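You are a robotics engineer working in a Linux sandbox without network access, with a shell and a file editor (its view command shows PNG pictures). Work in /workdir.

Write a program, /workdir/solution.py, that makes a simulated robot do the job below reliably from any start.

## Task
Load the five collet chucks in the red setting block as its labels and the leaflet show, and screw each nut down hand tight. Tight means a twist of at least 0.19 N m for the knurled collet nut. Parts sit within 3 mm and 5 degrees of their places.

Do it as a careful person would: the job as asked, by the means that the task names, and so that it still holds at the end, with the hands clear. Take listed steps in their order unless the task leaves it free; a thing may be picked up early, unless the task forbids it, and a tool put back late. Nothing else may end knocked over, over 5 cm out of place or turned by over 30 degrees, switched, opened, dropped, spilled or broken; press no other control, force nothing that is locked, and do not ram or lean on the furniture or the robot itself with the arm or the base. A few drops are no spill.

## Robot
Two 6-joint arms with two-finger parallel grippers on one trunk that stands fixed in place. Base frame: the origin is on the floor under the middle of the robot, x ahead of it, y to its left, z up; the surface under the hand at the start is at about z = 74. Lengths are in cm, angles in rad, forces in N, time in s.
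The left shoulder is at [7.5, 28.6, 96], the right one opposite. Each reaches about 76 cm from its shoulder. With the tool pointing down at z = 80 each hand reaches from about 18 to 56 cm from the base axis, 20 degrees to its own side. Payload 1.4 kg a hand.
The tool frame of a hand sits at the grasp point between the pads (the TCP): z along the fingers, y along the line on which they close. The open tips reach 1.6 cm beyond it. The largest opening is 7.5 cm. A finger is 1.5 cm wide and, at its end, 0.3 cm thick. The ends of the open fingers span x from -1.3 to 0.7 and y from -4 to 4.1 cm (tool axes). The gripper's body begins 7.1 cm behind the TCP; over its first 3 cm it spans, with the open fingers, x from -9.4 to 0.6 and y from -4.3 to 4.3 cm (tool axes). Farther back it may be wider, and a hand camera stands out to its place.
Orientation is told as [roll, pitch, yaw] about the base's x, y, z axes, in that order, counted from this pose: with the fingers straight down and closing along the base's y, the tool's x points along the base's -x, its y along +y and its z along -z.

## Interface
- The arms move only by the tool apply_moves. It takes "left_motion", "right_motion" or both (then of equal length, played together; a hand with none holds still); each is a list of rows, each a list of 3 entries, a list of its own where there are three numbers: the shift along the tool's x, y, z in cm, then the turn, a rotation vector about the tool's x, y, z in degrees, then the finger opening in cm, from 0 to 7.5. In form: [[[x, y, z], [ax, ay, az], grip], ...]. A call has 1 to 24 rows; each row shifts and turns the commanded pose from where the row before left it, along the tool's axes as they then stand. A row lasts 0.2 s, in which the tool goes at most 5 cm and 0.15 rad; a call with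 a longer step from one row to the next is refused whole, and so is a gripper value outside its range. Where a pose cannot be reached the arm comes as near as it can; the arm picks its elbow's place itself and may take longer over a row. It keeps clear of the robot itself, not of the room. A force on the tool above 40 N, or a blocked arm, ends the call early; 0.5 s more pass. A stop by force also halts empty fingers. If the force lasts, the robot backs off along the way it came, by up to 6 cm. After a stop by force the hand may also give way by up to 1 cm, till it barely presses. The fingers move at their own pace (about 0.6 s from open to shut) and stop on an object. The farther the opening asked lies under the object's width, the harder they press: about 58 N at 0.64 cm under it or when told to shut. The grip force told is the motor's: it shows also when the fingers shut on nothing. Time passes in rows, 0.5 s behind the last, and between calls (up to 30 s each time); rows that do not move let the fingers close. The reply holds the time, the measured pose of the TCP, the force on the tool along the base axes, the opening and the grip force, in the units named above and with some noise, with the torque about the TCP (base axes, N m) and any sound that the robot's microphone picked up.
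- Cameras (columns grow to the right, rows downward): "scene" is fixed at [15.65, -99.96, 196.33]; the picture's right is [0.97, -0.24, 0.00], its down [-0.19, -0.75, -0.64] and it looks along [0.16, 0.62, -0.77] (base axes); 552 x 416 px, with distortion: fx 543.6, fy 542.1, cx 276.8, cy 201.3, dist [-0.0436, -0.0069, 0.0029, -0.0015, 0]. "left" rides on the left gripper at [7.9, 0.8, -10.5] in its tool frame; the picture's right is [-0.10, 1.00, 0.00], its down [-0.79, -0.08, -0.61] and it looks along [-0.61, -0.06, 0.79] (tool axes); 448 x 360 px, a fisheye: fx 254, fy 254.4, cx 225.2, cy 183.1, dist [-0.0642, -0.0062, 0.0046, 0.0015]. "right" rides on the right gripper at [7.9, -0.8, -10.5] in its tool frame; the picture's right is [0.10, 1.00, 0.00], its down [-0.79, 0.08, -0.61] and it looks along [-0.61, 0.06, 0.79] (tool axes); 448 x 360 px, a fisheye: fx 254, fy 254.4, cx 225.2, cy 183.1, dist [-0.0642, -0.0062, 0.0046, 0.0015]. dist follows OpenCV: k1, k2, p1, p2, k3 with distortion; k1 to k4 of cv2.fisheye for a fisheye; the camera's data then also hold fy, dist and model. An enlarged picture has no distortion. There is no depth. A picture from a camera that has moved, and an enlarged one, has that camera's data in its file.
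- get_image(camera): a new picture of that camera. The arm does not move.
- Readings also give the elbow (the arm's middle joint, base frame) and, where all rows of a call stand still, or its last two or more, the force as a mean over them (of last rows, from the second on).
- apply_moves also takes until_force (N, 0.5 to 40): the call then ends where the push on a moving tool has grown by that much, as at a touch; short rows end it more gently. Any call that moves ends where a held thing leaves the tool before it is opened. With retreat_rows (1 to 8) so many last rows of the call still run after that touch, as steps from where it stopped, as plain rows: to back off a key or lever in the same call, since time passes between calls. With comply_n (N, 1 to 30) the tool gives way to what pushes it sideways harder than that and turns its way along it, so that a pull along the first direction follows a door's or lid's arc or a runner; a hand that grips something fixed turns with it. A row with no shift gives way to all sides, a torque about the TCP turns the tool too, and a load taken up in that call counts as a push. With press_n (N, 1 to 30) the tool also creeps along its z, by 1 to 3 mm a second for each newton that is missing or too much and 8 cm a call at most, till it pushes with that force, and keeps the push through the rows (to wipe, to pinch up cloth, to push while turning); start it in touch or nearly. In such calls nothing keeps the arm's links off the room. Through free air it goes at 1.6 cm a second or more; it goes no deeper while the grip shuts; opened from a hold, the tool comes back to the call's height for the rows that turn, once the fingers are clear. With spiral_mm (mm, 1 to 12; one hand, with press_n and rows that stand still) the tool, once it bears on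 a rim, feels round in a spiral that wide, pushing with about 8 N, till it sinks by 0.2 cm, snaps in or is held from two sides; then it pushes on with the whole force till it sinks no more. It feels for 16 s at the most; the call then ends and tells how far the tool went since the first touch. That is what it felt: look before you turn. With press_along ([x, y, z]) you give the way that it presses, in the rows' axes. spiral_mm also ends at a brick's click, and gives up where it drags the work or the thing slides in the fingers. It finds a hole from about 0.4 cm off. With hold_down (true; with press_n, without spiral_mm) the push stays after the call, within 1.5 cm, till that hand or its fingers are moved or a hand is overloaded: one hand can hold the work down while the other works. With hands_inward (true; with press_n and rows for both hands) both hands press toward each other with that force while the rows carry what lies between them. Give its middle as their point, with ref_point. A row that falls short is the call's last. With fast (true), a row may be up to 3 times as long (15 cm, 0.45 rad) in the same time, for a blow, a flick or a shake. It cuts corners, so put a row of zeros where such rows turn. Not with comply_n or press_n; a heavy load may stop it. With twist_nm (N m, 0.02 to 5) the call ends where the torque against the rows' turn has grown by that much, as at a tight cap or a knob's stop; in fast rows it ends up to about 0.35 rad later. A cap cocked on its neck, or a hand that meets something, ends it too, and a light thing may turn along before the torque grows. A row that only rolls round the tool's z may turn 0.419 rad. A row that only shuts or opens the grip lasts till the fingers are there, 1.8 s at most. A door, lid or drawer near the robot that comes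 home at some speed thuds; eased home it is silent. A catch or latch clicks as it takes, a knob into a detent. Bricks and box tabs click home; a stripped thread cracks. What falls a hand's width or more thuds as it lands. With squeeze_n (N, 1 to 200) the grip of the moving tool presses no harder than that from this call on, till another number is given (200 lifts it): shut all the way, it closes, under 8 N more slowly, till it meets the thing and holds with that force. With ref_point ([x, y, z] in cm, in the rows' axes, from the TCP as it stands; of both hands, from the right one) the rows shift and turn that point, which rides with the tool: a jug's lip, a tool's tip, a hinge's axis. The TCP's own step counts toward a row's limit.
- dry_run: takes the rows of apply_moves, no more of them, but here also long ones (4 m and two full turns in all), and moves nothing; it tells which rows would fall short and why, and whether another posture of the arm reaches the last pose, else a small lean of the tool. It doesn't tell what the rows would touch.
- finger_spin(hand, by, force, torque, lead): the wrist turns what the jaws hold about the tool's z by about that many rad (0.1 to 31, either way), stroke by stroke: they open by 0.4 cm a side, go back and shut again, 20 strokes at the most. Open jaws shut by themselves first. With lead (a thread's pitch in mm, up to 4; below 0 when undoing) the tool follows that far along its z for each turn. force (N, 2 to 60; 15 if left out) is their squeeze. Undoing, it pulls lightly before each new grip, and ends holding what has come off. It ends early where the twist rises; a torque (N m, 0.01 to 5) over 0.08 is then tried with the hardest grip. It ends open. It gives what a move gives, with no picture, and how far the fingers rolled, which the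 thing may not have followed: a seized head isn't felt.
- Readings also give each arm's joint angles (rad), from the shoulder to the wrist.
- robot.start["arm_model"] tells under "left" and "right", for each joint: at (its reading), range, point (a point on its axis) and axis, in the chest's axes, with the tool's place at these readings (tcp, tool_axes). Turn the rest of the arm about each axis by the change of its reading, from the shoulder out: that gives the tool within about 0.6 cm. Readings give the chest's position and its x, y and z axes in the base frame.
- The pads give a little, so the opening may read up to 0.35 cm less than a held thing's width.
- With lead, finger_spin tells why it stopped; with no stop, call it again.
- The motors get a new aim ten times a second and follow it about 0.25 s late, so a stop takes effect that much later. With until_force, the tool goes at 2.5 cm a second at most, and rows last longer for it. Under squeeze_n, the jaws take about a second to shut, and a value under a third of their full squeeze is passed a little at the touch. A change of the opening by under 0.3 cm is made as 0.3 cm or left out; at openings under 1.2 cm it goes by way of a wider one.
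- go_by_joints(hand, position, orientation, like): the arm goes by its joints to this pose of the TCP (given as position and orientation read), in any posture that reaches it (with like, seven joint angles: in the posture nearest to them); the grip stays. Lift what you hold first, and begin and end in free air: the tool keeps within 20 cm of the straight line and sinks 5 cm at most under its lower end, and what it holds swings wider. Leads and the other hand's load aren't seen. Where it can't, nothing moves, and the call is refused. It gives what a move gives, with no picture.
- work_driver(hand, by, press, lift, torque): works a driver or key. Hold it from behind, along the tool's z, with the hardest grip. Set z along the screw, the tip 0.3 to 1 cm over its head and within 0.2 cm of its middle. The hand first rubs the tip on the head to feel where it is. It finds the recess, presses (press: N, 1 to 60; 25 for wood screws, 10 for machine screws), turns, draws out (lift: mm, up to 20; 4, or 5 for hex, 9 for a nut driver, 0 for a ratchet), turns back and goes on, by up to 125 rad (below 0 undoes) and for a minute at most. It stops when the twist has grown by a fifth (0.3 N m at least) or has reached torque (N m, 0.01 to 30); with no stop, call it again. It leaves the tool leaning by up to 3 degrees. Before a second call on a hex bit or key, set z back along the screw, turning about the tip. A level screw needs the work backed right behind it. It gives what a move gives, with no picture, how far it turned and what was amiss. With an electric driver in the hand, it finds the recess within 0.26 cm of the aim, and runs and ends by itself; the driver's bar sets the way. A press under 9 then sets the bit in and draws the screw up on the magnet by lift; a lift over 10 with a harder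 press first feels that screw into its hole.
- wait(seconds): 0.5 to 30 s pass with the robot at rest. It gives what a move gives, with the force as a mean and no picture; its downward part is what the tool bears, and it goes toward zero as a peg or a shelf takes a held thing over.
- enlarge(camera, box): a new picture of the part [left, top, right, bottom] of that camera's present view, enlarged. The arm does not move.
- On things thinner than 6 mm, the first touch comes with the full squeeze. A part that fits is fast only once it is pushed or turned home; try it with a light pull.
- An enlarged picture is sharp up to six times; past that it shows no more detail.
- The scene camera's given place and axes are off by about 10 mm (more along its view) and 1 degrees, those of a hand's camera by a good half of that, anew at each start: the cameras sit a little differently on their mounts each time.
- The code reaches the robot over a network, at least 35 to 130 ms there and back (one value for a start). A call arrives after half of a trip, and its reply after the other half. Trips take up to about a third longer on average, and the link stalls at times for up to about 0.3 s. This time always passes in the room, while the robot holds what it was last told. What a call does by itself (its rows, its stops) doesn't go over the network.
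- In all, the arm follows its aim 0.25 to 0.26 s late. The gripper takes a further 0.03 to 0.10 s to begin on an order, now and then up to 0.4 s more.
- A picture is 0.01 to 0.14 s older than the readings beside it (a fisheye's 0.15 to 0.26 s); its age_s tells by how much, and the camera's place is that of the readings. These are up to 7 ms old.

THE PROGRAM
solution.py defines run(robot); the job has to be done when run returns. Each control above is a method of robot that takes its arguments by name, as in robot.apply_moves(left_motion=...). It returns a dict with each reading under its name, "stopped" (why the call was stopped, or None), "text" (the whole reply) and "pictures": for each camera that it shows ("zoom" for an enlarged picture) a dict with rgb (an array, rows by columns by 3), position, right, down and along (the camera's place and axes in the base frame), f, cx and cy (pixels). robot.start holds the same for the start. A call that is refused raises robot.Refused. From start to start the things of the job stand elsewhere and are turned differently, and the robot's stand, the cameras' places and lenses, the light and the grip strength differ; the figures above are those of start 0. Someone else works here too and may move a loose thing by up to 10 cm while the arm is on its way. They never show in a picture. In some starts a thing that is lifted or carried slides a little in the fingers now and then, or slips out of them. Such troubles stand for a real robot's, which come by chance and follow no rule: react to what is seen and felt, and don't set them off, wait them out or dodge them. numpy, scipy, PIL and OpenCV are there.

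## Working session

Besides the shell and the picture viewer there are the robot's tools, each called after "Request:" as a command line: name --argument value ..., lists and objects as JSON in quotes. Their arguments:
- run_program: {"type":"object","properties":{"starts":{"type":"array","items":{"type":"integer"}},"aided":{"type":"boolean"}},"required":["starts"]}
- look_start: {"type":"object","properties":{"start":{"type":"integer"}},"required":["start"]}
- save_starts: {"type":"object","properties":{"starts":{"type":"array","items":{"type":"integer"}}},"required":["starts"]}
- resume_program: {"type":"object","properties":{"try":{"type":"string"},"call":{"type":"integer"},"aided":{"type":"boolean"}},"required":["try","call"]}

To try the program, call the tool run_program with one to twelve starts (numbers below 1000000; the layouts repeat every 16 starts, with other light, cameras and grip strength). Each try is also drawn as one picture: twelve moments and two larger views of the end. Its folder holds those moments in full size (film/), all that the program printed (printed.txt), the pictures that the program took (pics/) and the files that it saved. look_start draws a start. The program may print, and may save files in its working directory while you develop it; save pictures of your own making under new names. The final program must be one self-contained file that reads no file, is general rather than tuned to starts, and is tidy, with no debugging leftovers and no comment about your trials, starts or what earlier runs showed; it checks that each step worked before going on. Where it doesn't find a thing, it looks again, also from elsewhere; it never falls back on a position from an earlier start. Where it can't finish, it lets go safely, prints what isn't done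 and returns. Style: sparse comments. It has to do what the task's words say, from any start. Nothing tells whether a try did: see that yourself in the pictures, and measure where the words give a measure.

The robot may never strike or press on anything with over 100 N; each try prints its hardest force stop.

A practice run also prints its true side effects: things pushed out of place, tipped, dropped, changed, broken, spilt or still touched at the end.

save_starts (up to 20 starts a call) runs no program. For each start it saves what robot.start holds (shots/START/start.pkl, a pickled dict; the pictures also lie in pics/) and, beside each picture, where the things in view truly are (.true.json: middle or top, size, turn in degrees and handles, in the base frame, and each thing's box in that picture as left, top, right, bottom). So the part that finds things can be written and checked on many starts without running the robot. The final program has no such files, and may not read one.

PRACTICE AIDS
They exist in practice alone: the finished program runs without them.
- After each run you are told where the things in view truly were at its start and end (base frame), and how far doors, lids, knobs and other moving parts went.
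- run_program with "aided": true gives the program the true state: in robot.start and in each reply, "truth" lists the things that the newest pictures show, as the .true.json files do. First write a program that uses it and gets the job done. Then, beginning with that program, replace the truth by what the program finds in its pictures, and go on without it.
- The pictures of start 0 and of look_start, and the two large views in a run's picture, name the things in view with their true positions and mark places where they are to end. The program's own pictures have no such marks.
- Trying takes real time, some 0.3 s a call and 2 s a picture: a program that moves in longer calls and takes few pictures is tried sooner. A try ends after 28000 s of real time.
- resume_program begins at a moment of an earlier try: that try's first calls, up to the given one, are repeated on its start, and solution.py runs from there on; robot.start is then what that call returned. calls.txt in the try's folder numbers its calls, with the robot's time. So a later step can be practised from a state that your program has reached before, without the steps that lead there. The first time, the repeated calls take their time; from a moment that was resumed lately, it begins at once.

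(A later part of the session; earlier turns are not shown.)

```bash
cd /workdir/dev; cat src/40_find.py
```

```text
# ---------------------------------------------------------------- finding things

WOOD, DARK, STEEL, WHITE, RED, YELLOW, GREEN, BLUE, PURPLE, UNSEEN, ANY = range(11)
TINTS = {6: [RED], 8: [YELLOW], 9: [GREEN], 10: [BLUE], 12: [WHITE, STEEL]}
COATS = {6: [YELLOW], 8: [STEEL, WHITE, WOOD], 9: [DARK, STEEL], 10: [DARK], 12: [PURPLE]}
PAINT = {"block": (RED, DARK, DARK), "leaflet": (WHITE,), "rack": (BLUE,), "stand": (BLUE,), "strip": (BLUE,)}
CELL, SURE = 0.3, 0.45


def covered(view):
    """The pixels that the robot's hands and arms take up."""
    mask = np.zeros(view.rgb.shape[:2], np.uint8)
    for thing in view.fingers:
        for box in thing.shape.boxes:
            corners = carry(thing.pose, box[:3] + box[3:] * CUBE)
            if ((corners - view.eye) @ view.pose[:3, 2]).min() > 1:
                cv2.fillConvexPoly(mask, cv2.convexHull(np.int32(np.clip(view.project(corners), -4000, 4000))), 1)
    return mask > 0


def colour_classes(view):
    """The class of each pixel, judged against the colour of the bench in the same picture."""
    spots = np.mgrid[24:71:1.5, -57:57:1.5, BENCH:BENCH + 1].reshape(3, -1).T
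    uv = view.project(spots)
    seen = sample(view.rgb, uv[view.inside(uv) & (uv[:, 1] < 300) & ((spots - view.eye) @ view.pose[:3, 2] > 3)]).astype(float)
    seen = seen[(seen[:, 0] > 1.06 * seen[:, 2]) & (seen[:, 0] < 1.3 * seen[:, 1]) & (seen[:, 1] > 70)]
    if len(seen) < 10:
        return np.full(view.rgb.shape[:2], UNSEEN, np.uint8)
    wood = np.median(seen[seen[:, 1] >= np.percentile(seen[:, 1], 35)], axis=0)
    r, light, b = np.moveaxis(np.log((cv2.GaussianBlur(view.rgb, (0, 0), 0.5) + np.float32(12)) / np.float32(wood + 12)), -1, 0)
    r, b = r - light, b - light
    rules = [(r > 0.36, RED), ((r < -0.28) & (b < 0.1), GREEN), (b < -0.28, YELLOW), (b - r > 0.5, BLUE),
             ((b > 0.26) & (r > 0.05), PURPLE), (light + 1.6 * np.clip(0.13 - b, 0, 0.2) < -0.72, DARK),
             ((b > 0.065) & (light > -0.2), WHITE), (b > 0.065, STEEL)]
    out = np.select(*zip(*rules), WOOD).astype(np.uint8)
    out[covered(view)] = UNSEEN
    return out


def depth_picture(view, fixtures, bench):
    """For every other pixel, the depth of the nearest fixture and the colour that it would show (any, off the bench)."""
    u, v = np.meshgrid(*(np.arange(0.5, n, 2, dtype=np.float32) for n in view.size))
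    rays = np.dstack([(u - view.centre[0]) / view.f, (v - view.centre[1]) / view.f, np.ones_like(u)]).astype(np.float32)
    depth, tint = np.full(u.shape, 1e3, np.float32), np.full(u.shape, UNSEEN, np.uint8)
    if bench is not None:
        ways = rays @ view.pose[:3, :3].T
        tint[beyond(bench, view.eye + ways * (BENCH - view.eye[2]) / np.minimum(ways[..., 2:], -1e-3)) > 0] = ANY
    for thing in fixtures:
        local = inverse(thing.pose) @ view.pose
        pace = 1 / (rays @ np.float32(local[:3, :3].T) + np.float32(1e-7)).transpose(2, 0, 1)
        for box, colour in zip(thing.shape.boxes, PAINT[thing.kind]):
            middle = np.float32(box[:3] - local[:3, 3])[:, None, None] * pace
            half = np.float32(box[3:] + 0.1)[:, None, None] * abs(pace)
            near, far = (middle - half).max(0), (middle + half).min(0)
            hit = (near < far) & (near > 0) & (near < depth)
            depth[hit], tint[hit] = near[hit], colour
    return depth, tint


class Evidence:
    """Votes of several pictures on the colour at any point, and maps of them over a patch of the bench."""

    def __init__(self, views, things=(), bench=None, middle=(46, 0), half=(38, 72)):
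        self.views, self.pictures, self.known, self.layers = list(views), [], [], {}
        self.fixtures = [thing for thing in things if thing.kind in PAINT]
        ranges = (np.arange(m - h, m + h, CELL) for m, h in zip(middle, np.broadcast_to(half, 2)))
        self.grid = np.stack(np.meshgrid(*ranges, indexing="ij"), -1)
        self.ground, self.paint = np.full(self.grid.shape[:2], BENCH), np.full(self.grid.shape[:2], WOOD)
        self.usable = np.ones(self.ground.shape, bool) if bench is None else beyond(bench, self.grid) < 1.0
        for thing in self.fixtures:
            local = carry(inverse(thing.pose), self.at(BENCH))
            if thing.kind == "leaflet":
                self.usable &= (local[..., 0] < -1.5) | (abs(local[..., 1]) > 24.5)
                continue
            for box, colour in list(zip(thing.shape.boxes, PAINT[thing.kind]))[::-1]:
                inside = (abs(local[..., :2]) < box[3:5]).all(-1)
                self.ground[inside], self.paint[inside] = BENCH + box[2] + box[5], colour
        for view in views:
            classes = colour_classes(view)
            depth, tint = (a.repeat(2, 0).repeat(2, 1) for a in depth_picture(view, self.fixtures, bench))
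            classes[(classes == tint) | (tint == ANY) & np.isin(classes, (DARK, STEEL, WHITE, YELLOW))] += UNSEEN
            self.pictures.append((classes, depth.astype(np.float16)))
        self.explain([thing for thing in things if thing.kind not in PAINT])

    @property
    def things(self):
        return self.fixtures + self.known

    def at(self, height):
        return np.dstack([self.grid, np.broadcast_to(height, self.grid.shape[:2])])

    def spot(self, cell, height=0.0):
        return np.r_[self.grid[cell], self.ground[cell] + height]

    def explain(self, parts):
        """Takes the pixels of known parts out of the vote."""
        ring = about(Z, np.arange(10) * np.pi / 5)[..., 0]
        for part in parts:
            rings = carry(part.pose, np.array([ring * (r + 0.08) + z * Z for z, r in part.shape.outline]))
            for view, (classes, _) in zip(self.views, self.pictures):
                if (part.middle - view.eye) @ view.pose[:3, 2] > 7:
                    uv = np.int32(np.rint(view.project(rings)))
                    for pair in np.concatenate([uv[:-1], uv[1:]], 1):
                        cv2.fillConvexPoly(classes, cv2.convexHull(pair), UNSEEN)
        self.known += parts
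        self.layers = {} if parts else self.layers

    def layer(self, height):
        if height not in self.layers:
            self.layers[height] = np.float16(self.votes(self.at(self.ground + height))[0] * self.usable[..., None])
        return np.float32(self.layers[height])

    def solid(self, height):
        """The share of the pictures that see something other than the ground through each cell at this height."""
        votes = self.layer(height)
        others = (np.arange(UNSEEN) != WOOD) & (np.arange(UNSEEN) != self.paint[..., None])
        return (votes * others).sum(-1) * (self.ground < BENCH + 1)

    def votes(self, points, normals=None):
        flat = np.float32(points).reshape(-1, 3)
        tally = np.zeros((len(flat), 2 * UNSEEN + 1), np.float32)
        for view, (classes, depth) in zip(self.views, self.pictures):
            x, y, z = ((flat - np.float32(view.eye)) @ np.float32(view.pose[:3, :3])).T
            scale = np.float32(view.f) / np.maximum(z, 1)
            u, v = x * scale + np.float32(view.centre[0] + 0.5), y * scale + np.float32(view.centre[1] + 0.5)
            which = np.nonzero((z > 8) & (u > 0) & (v > 0) & (u < view.size[0]) & (v < view.size[1]))[0]
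            if normals is not None:
                which = which[(unit(view.eye - flat[which]) * normals[which]).sum(1) > 0.25]
            pixel = v[which].astype(int), u[which].astype(int)
            tally[which, classes[pixel]] += (z[which] < depth[pixel] + 0.5) * np.minimum(scale[which] / 8, 2) ** 2
        doubtful = tally[:, UNSEEN + 1:2 * UNSEEN]
        tally = tally[:, :UNSEEN] + 0.15 * np.pad(doubtful, ((0, 0), (1, 0)))
        weight = tally.sum(1, keepdims=True)
        return (tally / (weight + 0.15)).reshape(*np.shape(points)[:-1], UNSEEN), weight.reshape(np.shape(points)[:-1])

    def shares(self, thing, bands, rim=()):
        """How much of some bands (z, r) round a thing, and of some rings on its top, shows each colour."""
        out = about(Z, np.arange(12) * np.pi / 6)[..., 0]
        points = carry(thing.pose, np.vstack([out * r + z * Z for z, r in [*bands, *rim]]))
        votes, weight = self.votes(points, np.vstack([out] * len(bands) + [Z] * 12 * len(rim)) @ thing.pose[:3, :3].T)
        return weight @ votes / (weight.sum() + 0.5)


def bench_outline(evidence):
    """The lines (a, b, c) that bound the bench's top."""
    wood = ndimage.binary_opening(evidence.layer(0.0)[..., WOOD] > 0.6, iterations=6)
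    labels = ndimage.label(wood)[0]
    inner = labels[(abs(evidence.grid - (45, 0)) < (15, 40)).all(-1) & wood]
    return ConvexHull(cv2.boxPoints(cv2.minAreaRect(np.float32(evidence.grid[np.isin(labels, inner)])))).equations


def beyond(outline, points):
    return functools.reduce(np.maximum, (np.asarray(points)[..., :2] @ line[:2] + line[2] for line in outline))


def peaks(score, count, apart, least):
    score, out = np.array(score, np.float32), []
    while len(out) < count and score.max() > least:
        at = np.unravel_index(score.argmax(), score.shape)
        out.append(at)
        cv2.circle(score, (int(at[1]), int(at[0])), int(apart / CELL), -9, -1)
    return out


def matches(maps, patterns, reach, yaws=(0,)):
    """The best match of some patterns on some maps at each cell, and its yaw. A pattern is a function of x and y."""
    offsets = np.arange(-int(reach / CELL), int(reach / CELL) + 1) * CELL
    dx, dy = np.meshgrid(offsets, offsets, indexing="ij")
    best, best_yaw = np.full(maps[0].shape, -9, np.float32), np.zeros(maps[0].shape)
    for yaw in yaws:
        x, y = dx * np.cos(yaw) + dy * np.sin(yaw), dy * np.cos(yaw) - dx * np.sin(yaw)
        score = 0
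        for picture, pattern in zip(maps, patterns):
            inner, outer = pattern(x, y)
            outer = outer & ~inner
            score = score + cv2.filter2D(np.float32(picture), -1, np.float32(inner / inner.sum() - 0.7 * outer / max(outer.sum(), 1)))
        best_yaw[score > best] = yaw
        best = np.maximum(best, score)
    return best / len(maps), best_yaw


def best_views(thing, views, blockers, count=5):
    spots = np.vstack([thing.middle, (thing.corners + 2 * thing.middle) / 3])
    rated = []
    for view in views:
        seen = view.inside(view.project(spots)) & ((spots - view.eye) @ view.pose[:3, 2] > 5)
        if seen.any():
            seen &= ~hidden(spots, view.eye, [b for b in blockers if b is not thing] + view.fingers)
            rated.append((seen.mean() ** 2 * min(view.f / norm(thing.middle - view.eye), 25), view))
    rated.sort(key=lambda r: -r[0])
    return [view for rate, view in rated[:count] if rate > max(1, 0.35 * rated[0][0])]


def find_fixture(kind, evidence, others):
    shape = FIXTURES[kind]
    box = shape.boxes[0]
    votes = evidence.votes(evidence.at(BENCH + box[2] + box[5]))[0][..., PAINT[kind][0]]
    for other in others:
        body = other.shape.boxes[0]
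        votes[box_distance(carry(inverse(other.pose), evidence.at(BENCH + body[2])), body) < 0.2] = 0

    def pattern(x, y):
        holes = sum(np.hypot(x - a, y - b) < r for _, r, a, b in shape.rims) > 0
        return (abs(x) < box[3]) & (abs(y) < box[4]) & ~np.array(holes), (abs(x) < box[3] + 1.2) & (abs(y) < box[4] + 1.2)

    score, yaw = matches([votes], [pattern], np.hypot(box[3], box[4]) + 1.5, np.radians(np.arange(-90, 90, 3)))
    options = []
    for at, flip in itertools.product(peaks(score, 2, 3, 0.15), (0, np.pi) if shape is RACK else (0,)):
        thing = Thing(kind, shape, frame(about(Z, yaw[at] + flip), np.r_[evidence.grid[at], BENCH]))
        thing.rating = fit(thing, best_views(thing, evidence.views, others, 8), leeway(0.35, 0, 0.02), 0.8, blockers=others)
        options.append((thing.rating + score[at], thing))
    return max(options, key=lambda o: o[0])[1] if options else None


def find_leaflet(cloud, block):
    points = cloud[(abs(cloud[:, 0] - block.foot[0] - 26) < 20) & (abs(cloud[:, 2] - BENCH - 15) < 12)]
    best = (11, None)
    for yaw in np.arange(-0.7, 0.7, 0.02):
        rot = about(Z, yaw) @ about(Y, np.radians(30))
        depth = points @ rot[:, 0]
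        near = abs(depth[:, None] - depth) < 0.6
        if len(points) and near.sum(1).max() > best[0]:
            best = (near.sum(1).max(), rot, points[near[near.sum(1).argmax()]])
    if best[1] is None:
        return None
    local = best[2] @ best[1]
    local = local[abs(local[:, 1] - np.median(local[:, 1])) < 30]
    middle = best[1] @ [local[:, 0].mean(), (local[:, 1].min() + local[:, 1].max()) / 2, 0]
    return Thing("leaflet", LEAFLET, frame(best[1], middle + best[1][:, 2] * (BENCH - middle[2]) / best[1][2, 2]))


def find_fixtures(evidence, cloud):
    found = []
    for kind in FIXTURES:
        found += filter(None, [find_fixture(kind, evidence, found)])
    if not found or found[0].kind != "block":
        raise Trouble("the setting block is not in sight")
    return found + list(filter(None, [find_leaflet(cloud, found[0])]))


def read_labels(evidence, block):
    """The size that the colour of each pocket's label asks for."""
    band = np.array([(-3.2, y, z) for y in np.linspace(-2.4, 2.4, 13) for z in (6.0, 6.3, 6.6)])
    votes = [evidence.votes(carry(block.pose, band + y * Y))[0].mean(0) for _, y in POCKETS]
    return max(itertools.permutations(SIZES), key=lambda sizes: sum(v[TINTS[size]].sum() for v, size in zip(votes, sizes)))


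def lying(shape, middle, yaw, rise=0.0):
    rot = about(Z, yaw) @ about(Y, np.pi / 2 - rise)
    return frame(rot, middle - shape.length / 2 * rot[:, 2])


def standing(shape, foot):
    """The poses of a part on its foot and on its head."""
    return [frame(pos=foot), frame(about(X, np.pi), foot + shape.length * Z)]


def disc(inner, outer):
    return lambda x, y: (np.hypot(x, y) < inner, np.hypot(x, y) < outer)


def outline_of(shape, border):
    def pattern(x, y):
        away = shape.distance(np.stack([y, 0 * y, x + shape.length / 2], -1)).clip(0) * (abs(y) > 0.8 * shape.radius * (shape is not CHUCK))
        away = np.maximum(away, abs(x) - shape.length / 2)
        return away <= 0.1, away < border
    return pattern


def chuck_dark(x, y):
    x = x + 6.25
    return ((abs(x - 8.1) < 1) & (abs(y) < 2.1) | (abs(x - 9.7) < 0.6) & (abs(y) < 1.2) | (abs(x - 1.1) < 1.1) & (abs(y) < 0.45),
            (abs(x - 7) < 6.3) & (abs(y) < 2.9))


def guesses(kind, shape, evidence, count):
    """Groups of poses in which a part of this kind may lie or stand; of each group one may be right."""
    fixtures, spot = {thing.kind: thing for thing in evidence.fixtures}, evidence.spot
    yaws, flips = np.radians(np.arange(0, 180, 6)), (0, np.pi)
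    if kind == "chuck":
        maps = [evidence.layer(2.0)[..., DARK] * (evidence.ground < BENCH + 1), evidence.solid(2.0)]
        score, yaw = matches(maps, [chuck_dark, outline_of(CHUCK, 1.2)], 8, np.r_[yaws, yaws + np.pi])
        for at in peaks(score, count + 4, 2, 0.2):
            yield [lying(CHUCK, spot(at, height), yaw[at], rise) for height, rise in ((2.15, 0), (1.9, 0.227))]
        for x, y in RACK_HOLES if "rack" in fixtures else ():
            yield [frame(pos=np.r_[fixtures["rack"].point(x, y, 0)[:2], BENCH + 0.72])]
        return
    if kind == "nut":
        score = matches([evidence.layer(h)[..., DARK] for h in (1.0, 2.0)], [disc(1.6, 2.8)] * 2, 3)[0]
        for at in peaks(score * (evidence.ground < BENCH + 1), count + 3, 2.2, 0.25):
            yield standing(NUT, spot(at))
    if kind == "collet":
        for at in peaks(matches([evidence.solid(3.4)], [disc(0.8, 2)], 2)[0], count + 3, 1.5, 0.15):
            yield [frame(pos=spot(at))]
        for x, y in PEGS if "strip" in fixtures else ():
            yield [frame(pos=fixtures["strip"].point(x, y, 0.8))]
    score, yaw = matches([evidence.solid(round(shape.radius, 1))], [outline_of(shape, 1.0)], shape.length / 2 + 2, yaws)
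    for at in peaks(score, count + 1, 1.5, 0.22):
        yield [lying(shape, spot(at, shape.radius), yaw[at] + flip) for flip in flips] + standing(shape, spot(at))[1:] * (kind == "collet")


def likeness(thing, evidence):
    """How well the colours agree with a part in this pose."""
    if thing.kind == "chuck":
        return min(evidence.shares(thing, [(7.5, 2.3), (8.85, 2.3), (9.7, 1.33)])[DARK],
                   1 - evidence.shares(thing, [(3.5, 1.07), (5.5, 1.37), (10.8, 1.33), (11.8, 1.38)])[[BLUE, RED]].sum())
    if thing.kind == "nut":
        return evidence.shares(thing, [(0.5, 1.75), (1.5, 1.75), (2.1, 1.6)])[DARK]
    if thing.kind == "collet":
        ring = evidence.shares(thing, [(2.9, 0.975)], [(3.66, 0.72), (3.66, 0.68)])
        body = evidence.shares(thing, [(0.8, 0.975), (1.6, 0.975)])
        others = [tints[0] for size, tints in TINTS.items() if size not in (thing.size, 12)]
        return min(1.3 * ring[TINTS[thing.size]].sum() - 2 * ring[others].sum(), 1 - body[[RED, YELLOW, GREEN]].sum())
    return evidence.shares(thing, [(thing.shape.length - d, thing.shape.radius * 0.5) for d in (0.8, 1.5, 2.2)])[COATS[thing.size]].sum()


def freedom(thing, shift, rise=0.05):
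    """Leeway of a part at rest."""
    if abs(thing.axis[2]) > 0.8:
        return leeway((shift, shift, rise), 0.012)
    return leeway((shift, shift, rise), (0, 0.012), shift * 1.2 / thing.shape.length, about(Z, heading(thing.axis)))


def clash(a, b):
    line = carry(a.pose, np.outer(np.linspace(0.1, 0.9, 7) * a.shape.length, Z))
    return b.distance(line).min() < 0.4 or norm(a.middle - b.middle) < 1.5


def rate(options, evidence, shift=0.25):
    """Fits the likeliest of these parts to the pictures; each gets a rating."""
    options = [(likeness(t, evidence), t) for t in options if not any(clash(t, k) for k in evidence.known)]
    options = [t for like, t in sorted(options, key=lambda o: -o[0])[:3] if like > max(0.2, 0.6 * max(o[0] for o in options))]
    views = options and best_views(options[0], evidence.views, evidence.things)
    for thing in options if views else ():
        thing.rating = fit(thing, views, freedom(thing, shift), 2 * shift, blockers=evidence.things, count=120)
        thing.rating *= min(likeness(thing, evidence), 0.7) / 0.7
    return options


def find_in_stand(evidence, stand, sizes):
    """Which of these cutters stands in which hole."""
    table = {}
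    for size, (x, y) in itertools.product(sizes, STAND_HOLES):
        cutter = new_part("cutter", size, frame(pos=stand.point(x, y, 0.4)))
        above = evidence.shares(cutter, [(cutter.shape.length + d, 0.1) for d in (0.7, 1.2)])[[DARK, YELLOW, PURPLE]].sum()
        rate([cutter], evidence, 0.1)
        cutter.rating *= 1 - above
        table[size, (x, y)] = cutter
    holes = max(itertools.permutations(STAND_HOLES, len(sizes)), key=lambda h: sum(table[key].rating for key in zip(sizes, h)))
    return [table[key] for key in zip(sizes, holes)]


def find_parts(evidence, missing):
    """Looks for these (kind, size) of parts; gives those that it is sure of, and the doubtful ones."""
    missing, sure, doubtful = list(missing), [], []

    def choose(rated, least=SURE):
        chosen = []
        for thing in sorted(rated, key=lambda t: -t.rating):
            if thing.rating > 0.2 and (thing.kind, thing.size) in missing and not any(clash(thing, t) for t in chosen):
                (chosen if thing.rating > least else doubtful).append(thing)
                if thing.rating > least:
                    missing.remove((thing.kind, thing.size))
        evidence.explain(chosen)
        sure.extend(chosen)

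    for stand in (t for t in evidence.fixtures if t.kind == "stand"):
        choose(find_in_stand(evidence, stand, [size for kind, size in missing if kind == "cutter"]), 0.3)
    for kind in ("chuck", "nut", "collet", "cutter"):
        wanted = [size for other, size in missing if other == kind]
        for sizes in [[size] for size in wanted] if kind == "cutter" else [set(wanted)] * bool(wanted):
            groups = guesses(kind, new_part(kind, min(sizes), None).shape, evidence, len(wanted))
            choose([t for poses in groups for t in rate([new_part(kind, size, pose) for pose in poses for size in sizes], evidence)])
    return sure, [t for t in doubtful if not any(clash(t, other) for other in sure)]


def leftovers(evidence):
    """Places where something unexplained shows, then places that no picture shows well; the largest first."""
    low = ndimage.binary_erosion(evidence.usable & (evidence.ground < BENCH + 1), iterations=3)
    for part in evidence.known:
        low &= part.distance(evidence.at(part.middle[2])) > 1.0
    blind = np.clip(1 - evidence.votes(evidence.at(BENCH + 1.5))[1] / 1.5, 0, 1)
    odd = np.maximum(evidence.solid(1.0) - 0.3, evidence.solid(3.4)) * (1 - blind)
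    return [evidence.spot(at, 1.5) for picture, least in ((odd, 0.15), (blind, 0.25))
            for at in peaks(cv2.blur(np.float32(picture * low), (7, 7)), 5, 7, least)]


def level(views, arms, tracks, tips, things):
    """Calibrates again, now with the known heights of things that rest on the bench."""
    rows, heights = [], []
    for thing in things:
        number = tracks[0].max() + 1 + len(heights)
        trials = [(views.index(view), copy.copy(view)) for view in best_views(thing, views, things, 7)]
        seen = [(number, i, trial.own_rays(trial.project(thing.middle))) for i, trial in trials
                if fit(thing, [trial], leeway(0), 0.35, 0.2, things, count=120) > 0.4]
        if len(seen) > 2:
            rows += seen
            heights.append((number, thing.middle[2] + BENCH - thing.foot[2]))
    if rows:
        adjust(views, arms, [np.concatenate([a, b]) for a, b in zip(tracks, zip(*rows))], tips, np.repeat([0.004, 0.002, 0.0012], 3), heights)
    for thing in things:
        thing.pose[2, 3] = BENCH
        thing.rating = fit(thing, best_views(thing, views, things, 8), leeway((0.3, 0.3, 0), 0, 0.01), 0.6, blockers=things)
def slot_yaw(chuck, views, blockers):
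    """The heading of the slots in an upright chuck's flange."""
    yaws = np.radians(np.arange(0, 180, 1.0))
    sides = np.array([[(s * x, t * y, 9.1) for x in (1.75, 1.85, 1.95) for s, t in SIGNS] for y in (0.7, 0.9)])
    points = chuck.foot + np.einsum("aij,bcj->abci", about(Z, yaws), sides)
    score = np.zeros(len(yaws))
    for view in views:
        uv, scale = view.project(points), view.f / norm(chuck.middle - view.eye)
        seen = view.inside(uv) & ~hidden(points.reshape(-1, 3) + 0.05 * Z, view.eye, blockers + view.fingers).reshape(uv.shape[:-1])
        colours = sample(toned(view, 0.06 * scale), uv)
        contrast = norm(colours[:, 0] - colours[:, 1]) * seen.all(1)
        score += (contrast / (contrast + 25)).sum(1) * min(scale / 25, 1) * unit(view.eye - chuck.middle)[2] ** 2
    return yaws[ndimage.gaussian_filter1d(score, 2, mode="wrap").argmax()]
```

```bash
cd /workdir/dev; cat src/44_route.py src/45_plan.py src/50_body.py src/60_survey.py src/65_hands.py
```

```text
# ---------------------------------------------------------------- free ways and good views

RNG = np.random.default_rng(0)
NEVER = 99.0


def row_lengths(a, b):
    cosine = (np.einsum("...ij,...ij", a[..., :3, :3], b[..., :3, :3]) - 1) / 2
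    return np.maximum(norm(a[..., :3, 3] - b[..., :3, 3]) / 4.6, np.arccos(np.clip(cosine, -1, 1)) / 0.138)


def route(arm, goal, balls, things, margin=2.5):
    """Joint angles on a free way to the goal, and a safe speed at each; None if there is no such way."""
    ends = np.array([arm.true_joints(), goal])
    tools = arm.forward(ends)
    steps = [(3, 0), (6, 0), (10, 0), (16, 0), (0, 4), (4, 4), (8, 6), (14, 8), (6, 12)]
    rise = np.array([0, -1, 0.2, 0.6, 0, 0])
    mixed = ends[0] + np.clip(RNG.random((70, 1)) + RNG.normal(0, 0.25, (70, 6)), 0, 1) * (ends[1] - ends[0])
    mixed[30:, 1:4] += RNG.random((40, 1)) ** 0.5 * ([-0.6, 1.7, 1.0] - mixed[30:, 1:4])
    nodes = np.vstack([arm.inverse(shifted(tools, up * Z - back * tools[:, :3, 2]))[0] for up, back in steps]
                      + [ends + by * rise for by in (0.15, 0.3, 0.5, 0.8)]
                      + [mixed + 0.7 * RNG.random((70, 1)) * rise + RNG.normal(0, 0.2, (70, 6))])
    nodes = np.vstack([ends, nodes[arm.room(nodes) > 0.02]])
    at_ends = clearance(*arm_balls(arm, ends, balls), things, margin)

    def spare(q):
        away = 4 * row_lengths(arm.forward(q)[:, None], tools)
        free = clearance(*arm_balls(arm, q, balls), things, 4.0)
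        return free - np.minimum((at_ends - 0.2 + 0.2 * away).min(1), margin), free

    nodes = nodes[spare(nodes)[0] >= 0]
    thirds = arm.forward(nodes[:, None] + np.linspace(0, 1, 4)[:, None, None, None] * (nodes - nodes[:, None]))
    length = row_lengths(thirds[:-1], thirds[1:]).sum(0)
    cost, known = length + 1.5, {}
    for _ in range(250):
        far, before = dijkstra(cost, indices=0, return_predecessors=True)
        if far[1] > 900:
            return None
        path = [1]
        while path[0]:
            path.insert(0, before[path[0]])
        for i, j in zip(path, path[1:]):
            if (i, j) not in known:
                q = np.linspace(nodes[i], nodes[j], int(4 * length[i, j]) + 3)[1:]
                over, free = spare(q)
                if over.min() < 0:
                    cost[i, j] = cost[j, i] = 1000
                    break
                known[i, j] = q, free
        else:
            q, free = (np.concatenate(column) for column in zip(*(known[edge] for edge in zip(path, path[1:]))))
            return q, np.clip(0.15 + ndimage.minimum_filter1d(free, 5) / 5, 0.3, 0.95)
    return None


def vantage(arm, spots, things, blockers, unlike=(), steep=0.6, far=20.0):
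    """Sets of joint angles from which an arm's camera sees these spots well, and from another side than some given eyes."""
    target, count = np.mean(spots, axis=0), 2500
    ways = unit(RNG.normal(size=(count, 3)))
    ways[:, 2] = abs(ways[:, 2])
    seen = unit(np.c_[RNG.uniform(-0.3, 0.3, count), RNG.uniform(-0.55, -0.25, count), np.ones(count)])
    own, world = across(seen), across(-ways) @ turn(ways * RNG.uniform(-np.pi, np.pi, (count, 1)))
    rot = np.swapaxes(np.concatenate([world, -ways[:, None]], 1), 1, 2) @ np.concatenate([own, seen[:, None]], 1)
    q = arm.inverse(frame(rot, target + ways * RNG.uniform(far * 0.85, far + 22, (count, 1))) @ inverse(arm.mount))[0]
    q = np.vstack([arm.true_joints(), q[arm.room(q) > 0.1]])
    tools = arm.forward(q)
    eyes = tools @ arm.mount
    sight = eyes[:, :3, 3] - target
    cost = ((norm(sight) - far) / 14) ** 2 + 2 * (np.arcsin(unit(sight)[:, 2]) - steep) ** 2 + 0.2 * norm(q - q[0])
    for eye in unlike:
        cost += 2.5 * (unit(sight) @ unit(eye - target)) ** 4
    x, y, z = carry(inverse(eyes[0]), [target])[0]
    cost[0] += -0.5 if abs(x) < 0.55 * z and -0.65 * z < y < -0.15 * z else NEVER
    order = np.argsort(cost)[:120]
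    order = order[clearance(*arm_balls(arm, q[order], hand_balls(arm.width)), things, 3.0) > 2.0]
    rated = []
    for i in order[:40]:
        if len(rated) < 3 or cost[i] < sorted(rated)[2][0]:
            rated.append((cost[i] + 6 * hidden(np.asarray(spots), eyes[i, :3, 3], blockers + finger_things(tools[i], arm.width)).mean(), i))
    return [q[i] for total, i in sorted(rated)[:4] if total < NEVER / 2]


# ---------------------------------------------------------------- choosing grips

STEP = np.radians(12)
SPINS = frame(about(Z, np.arange(30) * STEP))
PADS = ((-0.35, 0.2, 0.0), (-0.1, 0.85, 0.25), (0.0, 1.15, 0.9))
SPARE, BACK, HIGH_HOVER, AWKWARD = 1.2, 5.0, 2.2, 3.5


@dataclass(eq=False)
class Seat:
    """Where a part goes, what holds it there, and the heights above that where it enters and where it is let go."""
    place: np.ndarray
    holder: Thing = None
    mouth: float = 0.0
    drop: float = 0.0

    def pose(self, height=0.0):
        return shifted(self.place, height * Z)


@dataclass(eq=False)
class Move:
    cost: float
    arm: Arm
    part: Thing
    seat: Seat
    grip: np.ndarray
    width: float


def grip_places(kind, shape):
    """Heights at which a part may be gripped, each with its width there and a cost."""
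    if kind == "chuck":
        return [(10.7, 2.72, 0), (11.6, 2.76, 0.3), (8.1, 4.55, 0.8), (5.6, 2.85, 1.5)]
    heights = {"collet": (2.6, 1.8, 3.1), "nut": (1.25, 1.55, 1.8)}.get(kind) or (min(5.6, shape.length - 1.9), shape.length - 1.2)
    return [(height, 2 * shape.radius, cost) for height, cost in zip(heights, (0, 0.4, 1.2))]


@functools.cache
def grip_table(kind, shape, tight):
    """The ways to grip a part: tool poses in its frame, widths and costs. For tight spots there are more."""
    rows = []
    leans = np.radians(np.arange(-170, 171, 5 if tight else 10))
    for lean, (height, width, cost), (x, z, more) in itertools.product(leans, grip_places(kind, shape), PADS):
        pose, balls = frame(about(Y, -lean) @ DOWN, height * Z) @ frame(pos=(-x, 0, -z)), hand_balls(width + 0.5)
        free = shape.distance(carry(pose, balls[:, :3])) - balls[:, 3] + 0.05 * np.clip(1.45 - balls[:, 2], 0, 7)
        if free.min() > 0.1 and (tight or cost + more < 1.6):
            rows += [(frame(about(Z, k * STEP / 3)) @ pose, width, cost + more) for k in range(3 if tight else 1)]
    return tuple(map(np.array, zip(*rows)))


def backed(tool, by):
    return shifted(tool, by * unit(0.6 * Z - tool[..., :3, 2]))


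def grip_costs(arm, pose, table, lift, things, tight=False, only=True):
    """For each grip and spin: how awkward it is to close on a part in this pose and lift it, or to do the reverse."""
    grips, widths = table[:2]
    tools = pose @ SPINS @ grips[:, None]
    cost = 0.5 * np.arccos(np.clip(-tools[..., 2, 2], -1, 1)) ** 2 + 8 * tools[..., 2, 1] ** 2
    out, least = np.full(cost.shape, NEVER), -0.25 if tight else 0.1
    for width in set(widths):
        at = np.nonzero((tools[..., 2, 2] < 0.2) & (abs(tools[..., 2, 1]) < 0.45) & (only & (widths == width))[:, None])
        tool = tools[at]
        q, room = arm.inverse(np.array([tool, backed(tool, BACK), shifted(tool, lift * Z), backed(tool, 2), shifted(tool, lift / 2 * Z)]))
        room, free = room.min(0), np.ones(len(tool))
        for joints, spare in zip(q, (SPARE, SPARE, 0, SPARE, 0)):
            alive = (room > 0.02) & (free > least)
            points, radii = arm_balls(arm, joints[alive], hand_balls(width + spare))
            off_bench = (points[..., 2] - radii).min(1) > BENCH + 0.12
            free[alive] = np.minimum(free[alive], np.where(off_bench, clearance(points, radii, things, 1.0, BENCH - 0.6), -1))
        out[at] = np.where((room > 0.02) & (free > least), cost[at] + 3 * (1 - free) ** 2 + 40 * np.maximum(0.25 - room, 0) ** 2, NEVER)
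    return out


def lift_for(part, things):
    """How far a part has to rise to come free of what it stands in or on."""
    if not part.upright:
        return 2.0
    heights = np.arange(0, 10, 0.25)
    line = part.foot + np.outer(heights, Z)
    held = np.any([thing.distance(line) < min(part.shape.radius, 1.0) + 0.06 for thing in things], axis=0)
    return max(2.0, heights[held].max(initial=0) + 1.1)


class Planner:
    """Weighs ways to move parts among things that stand still. Whim varies the choice after a failure."""

    def __init__(self, arms, things, bench, whim=0.0):
        self.arms, self.things, self.bench, self.whim, self.known = arms, things + [TRUNK], bench, whim, {}

    def costs(self, arm, part, pose, lift, tight=False, only=True):
        key = arm, part.shape, pose.tobytes(), lift, tight, np.asarray(only).tobytes()
            others = [thing for thing in self.things if thing is not part]
            costs = grip_costs(arm, pose, grip_table(part.kind, part.shape, tight), lift, others, tight, only)
            self.known[key] = costs + self.whim * (RNG.random((len(costs), 1)) + RNG.random(len(SPINS)) + RNG.random())

    def takes(self, arm, part, tight=False, pose=None):
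        lift = lift_for(part, [thing for thing in self.things if thing is not part]) if pose is None else 2.0
        costs = self.costs(arm, part, part.pose if pose is None else pose, lift, tight)
        return costs + grip_table(part.kind, part.shape, tight)[2][:, None]

    def least_take(self, part, tight=False):
        return min(self.takes(arm, part, tight).min() for arm in self.arms)

    def move(self, part, seat, tight=False, pose=None):
        """The least awkward way to bring a part straight to a seat."""
        grips, widths, _ = grip_table(part.kind, part.shape, tight)
        moves, lift = [], seat.mouth - seat.drop + HIGH_HOVER if seat.holder else 2.0
        for arm in self.arms:
            take = self.takes(arm, part, tight, pose)
            total = take.min(1)
            if total.min() < NEVER:
                only = total < total.min() + 3 if tight else True
                total = total + self.costs(arm, part, seat.pose(seat.drop), lift, tight, only).min(1)
            best = total.argmin()
            moves.append(Move(total[best], arm, part, seat, SPINS[take[best].argmin()] @ grips[best], widths[best]))
        return min(moves, key=lambda move: move.cost)

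    def rests(self, part, count):
        """Free places on the bench where a part could be put down."""
        others, seats = [thing for thing in self.things if thing is not part], []
        for _ in range(400):
            spot = np.r_[RNG.uniform(24, 54), RNG.normal(0.7 * part.middle[1], 16), BENCH]
            flat = part.kind in ("chuck", "cutter") or (part.axis[2] < 0.5 and len(seats) % 2)
            yaw = RNG.normal(np.pi, 1.0)
            pose = lying(part.shape, spot + part.shape.radius * Z, yaw) if flat else frame(pos=spot)
            balls = part_balls(part, pose)
            if beyond(self.bench, spot) < (-7 if flat else -4) and clearance(balls[:, :3], balls[:, 3], others, 3.0, 0) > 2.0:
                seats.append(Seat(pose))
                if len(seats) == count:
                    break
        return seats

    def relay(self, part, seats, tight=False):
        """The best move to a place on the bench from which a part can go on to one of these seats."""
        best = None
        for tried, rest in enumerate(self.rests(part, 36) if self.least_take(part, tight) < NEVER else ()):
            move = self.move(part, rest, tight)
            if move.cost < NEVER:
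                move.cost += min(20, *(self.move(part, seat, pose=rest.place).cost for seat in seats))
                best = move if best is None or move.cost < best.cost else best
            if best and best.cost < self.least_take(part, tight) + 1.2 + 0.2 * tried:
                break
        return best

    def turn(self, part, angle):
        """The best grip for turning a seated part by up to this angle; gives the move and the angle of one stroke."""
        grips, widths, _ = grip_table(part.kind, part.shape, False)
        options, sign = [], int(np.sign(angle))
        for arm in self.arms:
            worst = costs = self.costs(arm, part, part.pose, 0.3) + grip_table(part.kind, part.shape, False)[2][:, None]
            for steps in range(1, int(np.ceil(abs(angle) / STEP)) + 1):
                worst = np.maximum(worst, np.roll(costs, -sign * steps, 1))
                grip, spin = np.unravel_index(worst.argmin(), worst.shape)
                stroke = min(steps * STEP, abs(angle))
                move = Move(worst[grip, spin] + 2 * abs(angle) / stroke, arm, part, None, SPINS[spin] @ grips[grip], widths[grip])
                options.append((move, sign * stroke))
        return min(options, key=lambda option: option[0].cost)


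# ---------------------------------------------------------------- moving and looking

WIDE = (76, 0, 374, 230)


class Body:
    """The robot's controls, in terms of true poses."""

    def __init__(self, robot):
        self.robot, self.reply = robot, robot.start
        self.arms = [Arm(name, robot.start) for name in ("left", "right")]
        self.lens = {arm: robot.start["pictures"][arm.name] for arm in self.arms}

    def other(self, arm):
        return self.arms[arm is self.arms[0]]

    def take(self, reply):
        self.reply = reply
        for arm in self.arms:
            arm.read = arm.pose_in(reply)
            arm.follow(arm.joints_read(arm.read))
            arm.width = reply[arm.name + "_width"]
        return reply

    def wait(self, seconds=0.5):
        return self.take(self.robot.wait(seconds=seconds))

    @staticmethod
    def paced(arm, way, speed, weight, fresh, count=None):
        """Commands and likely readings, one a row, along a list of true joint angles; it starts and ends gently."""
        q = np.vstack([arm.true_joints()] + list(way))
        q = np.vstack([np.linspace(a, b, 8, endpoint=False) for a, b in zip(q[:-1], q[1:])] + [q[-1:]])
        aims, readings = arm.commands(q, arm.weight if weight is None else weight, fresh)
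        tools = arm.forward(aims)
        along = np.r_[0, np.cumsum(row_lengths(tools[:-1], tools[1:]) / np.repeat(np.broadcast_to(speed, len(way)), 8) + 1e-7)]
        count = count or int(np.ceil(along[-1] + (1.5 if along[-1] > 0.5 else 0)))
        steps = np.ones(count)
        steps[[0, -1]] = 0.4 if count > 2 else 1
        at = np.cumsum(steps) / steps.sum() * along[-1]
        rows = np.stack([np.interp(at, along, column) for column in np.hstack([aims, readings]).T], -1)
        return rows[:, :6], rows[:, 6:]

    def drive(self, ways, speed=0.95, weight=None, fresh=False, **options):
        """Runs the arms through lists of true joint angles; gives the reason if it was stopped."""
        count = max(len(self.paced(arm, way, speed, weight, fresh)[0]) for arm, way in ways.items())
        aims, readings = {}, {}
        for arm, way in ways.items():
            aims[arm], readings[arm] = self.paced(arm, way, speed, weight, fresh, count)
            arm.weight = arm.weight if weight is None else weight
        for part in (slice(first, first + 24) for first in range(0, count, 24)):
            rows = {}
            for arm, q in aims.items():
                poses, arm.aim = arm.forward(np.vstack([arm.aim, q[part]])), q[part][-1]
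                rows[arm.name + "_motion"] = [[m[:3, 3].tolist(), np.degrees(turn_vector(m[:3, :3])).tolist(), arm.grip]
                                              for m in inverse(poses[:-1]) @ poses[1:]]
            reply = self.robot.apply_moves(**rows, **options)
            stopped = reply["stopped"] or "out of reach" in reply["text"] and "out of reach"
            for arm in readings if not stopped else ():
                for q in readings[arm][part][:-2]:
                    arm.follow(q)
            self.take(reply)
            if stopped:
                for arm in aims:
                    arm.assume_free()
                return stopped
        return None

    def set_grip(self, arm, width, **options):
        arm.grip = float(np.clip(width, 0, 7.5))
        return self.take(self.robot.apply_moves(**{arm.name + "_motion": [[[0, 0, 0], [0, 0, 0], arm.grip]]}, **options))

    def look(self, arm, box=WIDE):
        return View(self.robot.enlarge(camera=arm.name, box=list(box))["pictures"]["zoom"], arm)

    def look_at(self, arm, points, margin=1.0):
        """The sharpest picture that shows these points with a margin round them."""
        lens, c = self.lens[arm], carry(inverse(arm.camera()), np.reshape(points, (-1, 3)))
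        flat, pad = c[:, :2] / np.maximum(c[:, 2:], 1), margin / max(c[:, 2].min(), 1)
        low, high = flat.min(0) - pad, flat.max(0) + pad
        middle, half = (low + high) / 2, max((high - low).max() / 2, 0.15)
        size = np.array(lens["rgb"].shape[1::-1])
        aim = np.clip(fisheye_pixels(lens, np.r_[middle, 1.0]), 12, size - 12)
        box = None
        for reach in np.linspace(8, 190, 92):
            box = np.r_[np.maximum(aim - reach, 0), np.minimum(aim + reach, size)]
            corners = np.array([box[[i, j]] for i in (0, 2) for j in (1, 3)])
            spans = cv2.fisheye.undistortPoints(
                corners[None], np.array([[lens["f"], 0, lens["cx"]], [0, lens["fy"], lens["cy"]], [0, 0, 1]]),
                np.asarray(lens["dist"], float))[0]
            got = np.ptp(spans, axis=0).max() / 2
            if got >= half + abs((spans.min(0) + spans.max(0)) / 2 - middle).max():
                break
        return self.look(arm, np.round(box).astype(int).tolist())


# ---------------------------------------------------------------- survey

MIRROR = np.array([-1, 1, 1, 1, -1, -1])
SURVEY = np.array([
    [-0.59, 0.16, 1.81, 0.70, -0.57, -1.72], [-0.46, 0.44, 1.50, 1.03, 0.06, -1.73],
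    [-0.49, -0.37, 1.75, 1.31, 0.54, -1.21], [-1.10, -0.11, 2.20, 1.37, 0.53, 0.20],
    [-0.54, 0.58, 1.20, 1.24, -0.23, 1.26], [-0.07, 0.05, 2.04, 0.51, 0.22, 1.25],
    [0.22, 0.17, 1.52, 1.19, 0.13, 1.90], [0.72, -0.73, 2.38, 0.89, -0.27, 1.71],
    [0.65, 0.55, 1.15, 1.14, -0.45, 1.55], [0.60, 0.27, 1.07, 1.30, -0.49, -0.01],
    [0.88, 0.00, 2.02, 1.30, -0.62, -0.18], [0.34, 0.26, 1.64, 1.19, -0.46, -1.76]])
PARK = np.array([0.55, -0.55, 2.0, 1.35, 0.0, 0.0])


def own_side(arm, q):
    return q if arm.side > 0 else q * MIRROR


# ---------------------------------------------------------------- safe moves and close looks

class Hands(Body):
    """Moves that keep clear of the things that are known."""

    def __init__(self, robot):
        super().__init__(robot)
        self.things = []

    def note(self, *what):
        pass

    def resting(self, *but):
        return [t for t in self.things if t not in but and all(t is not arm.load for arm in self.arms)]

    def take(self, reply):
        super().take(reply)
        for arm in self.arms:
            if arm.load:
                arm.load.pose = arm.tool @ arm.hold
        return reply

    def balls(self, arm):
        more = [part_balls(arm.load, arm.hold)] if arm.load else [hand_balls(arm.grip)] * int(abs(arm.grip - arm.width) > 0.5)
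        return np.vstack([hand_balls(arm.width)] + more)

    def in_the_way(self, arm):
        other = self.other(arm)
        return self.resting() + [TRUNK] + arm_things(other) + [other.load] * bool(other.load)

    def travel(self, arm, q, margin=2.5, keep_off=()):
        """Goes to these joint angles if there is a free way."""
        found = route(arm, q, self.balls(arm), self.in_the_way(arm) + list(keep_off), margin)
        arm.assume_free()
        stopped = found and self.drive({arm: found[0]}, found[1])
        if stopped:
            raise Trouble(stopped)
        return bool(found)

    def park(self, arm):
        return any(self.travel(arm, own_side(arm, PARK), margin) for margin in (2.5, 2.5, 1.0, 0.3))

    def go(self, arm, tool, later=()):
        """Goes to this pose of the tool; the other arm makes way if it has to, for that pose or for later ones."""
        q = arm.inverse(np.array([tool, *later]))[0]
        near = clearance(*arm_balls(arm, q, self.balls(arm)), arm_things(self.other(arm)), 4.0, 0).min() < 3.0
        if near or not self.travel(arm, q[0]):
            self.park(self.other(arm))
            if not any(self.travel(arm, q[0], margin) for margin in (2.5, 1.2, 1.2, 0.5)):
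                raise Trouble("no free way")

    def slide(self, arm, pose, speed=0.2, **options):
        """A straight move of the tool."""
        q, room = arm.inverse(blend(arm.tool, pose, int(2 * row_lengths(arm.tool, pose)) + 1))
        stopped = "out of reach" if room.min() < min(arm.room(arm.true_joints()), 0) - 0.03 else self.drive({arm: q}, speed, **options)
        if stopped:
            raise Trouble(stopped)

    def settle(self, arm, pose, within=0.12, speed=0.2, tries=3):
        """Goes to a pose and makes up for what the soft joints fall short."""
        for _ in range(tries):
            self.slide(arm, pose, speed)
            off = gap(pose, arm.tool)
            if norm(off[:3]) < within and norm(off[3:]) < within / 5:
                break

    def look(self, arm, box=WIDE):
        view, other = super().look(arm, box), self.other(arm)
        view.fingers += arm_things(other)
        return view

    def watch(self, arm, spots, unlike=(), keep_off=(), **wishes):
        """Brings an arm's camera to where it sees these spots."""
        things = self.in_the_way(arm) + list(keep_off)
        blockers = [t for t in self.in_the_way(arm) if t.distance(np.asarray(spots)).min() > 0.1]
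        for q in vantage(arm, spots, things, blockers, unlike, **wishes):
            if norm(q - arm.true_joints()) < 1e-3 or self.travel(arm, q, keep_off=keep_off):
                return True
        return False
```

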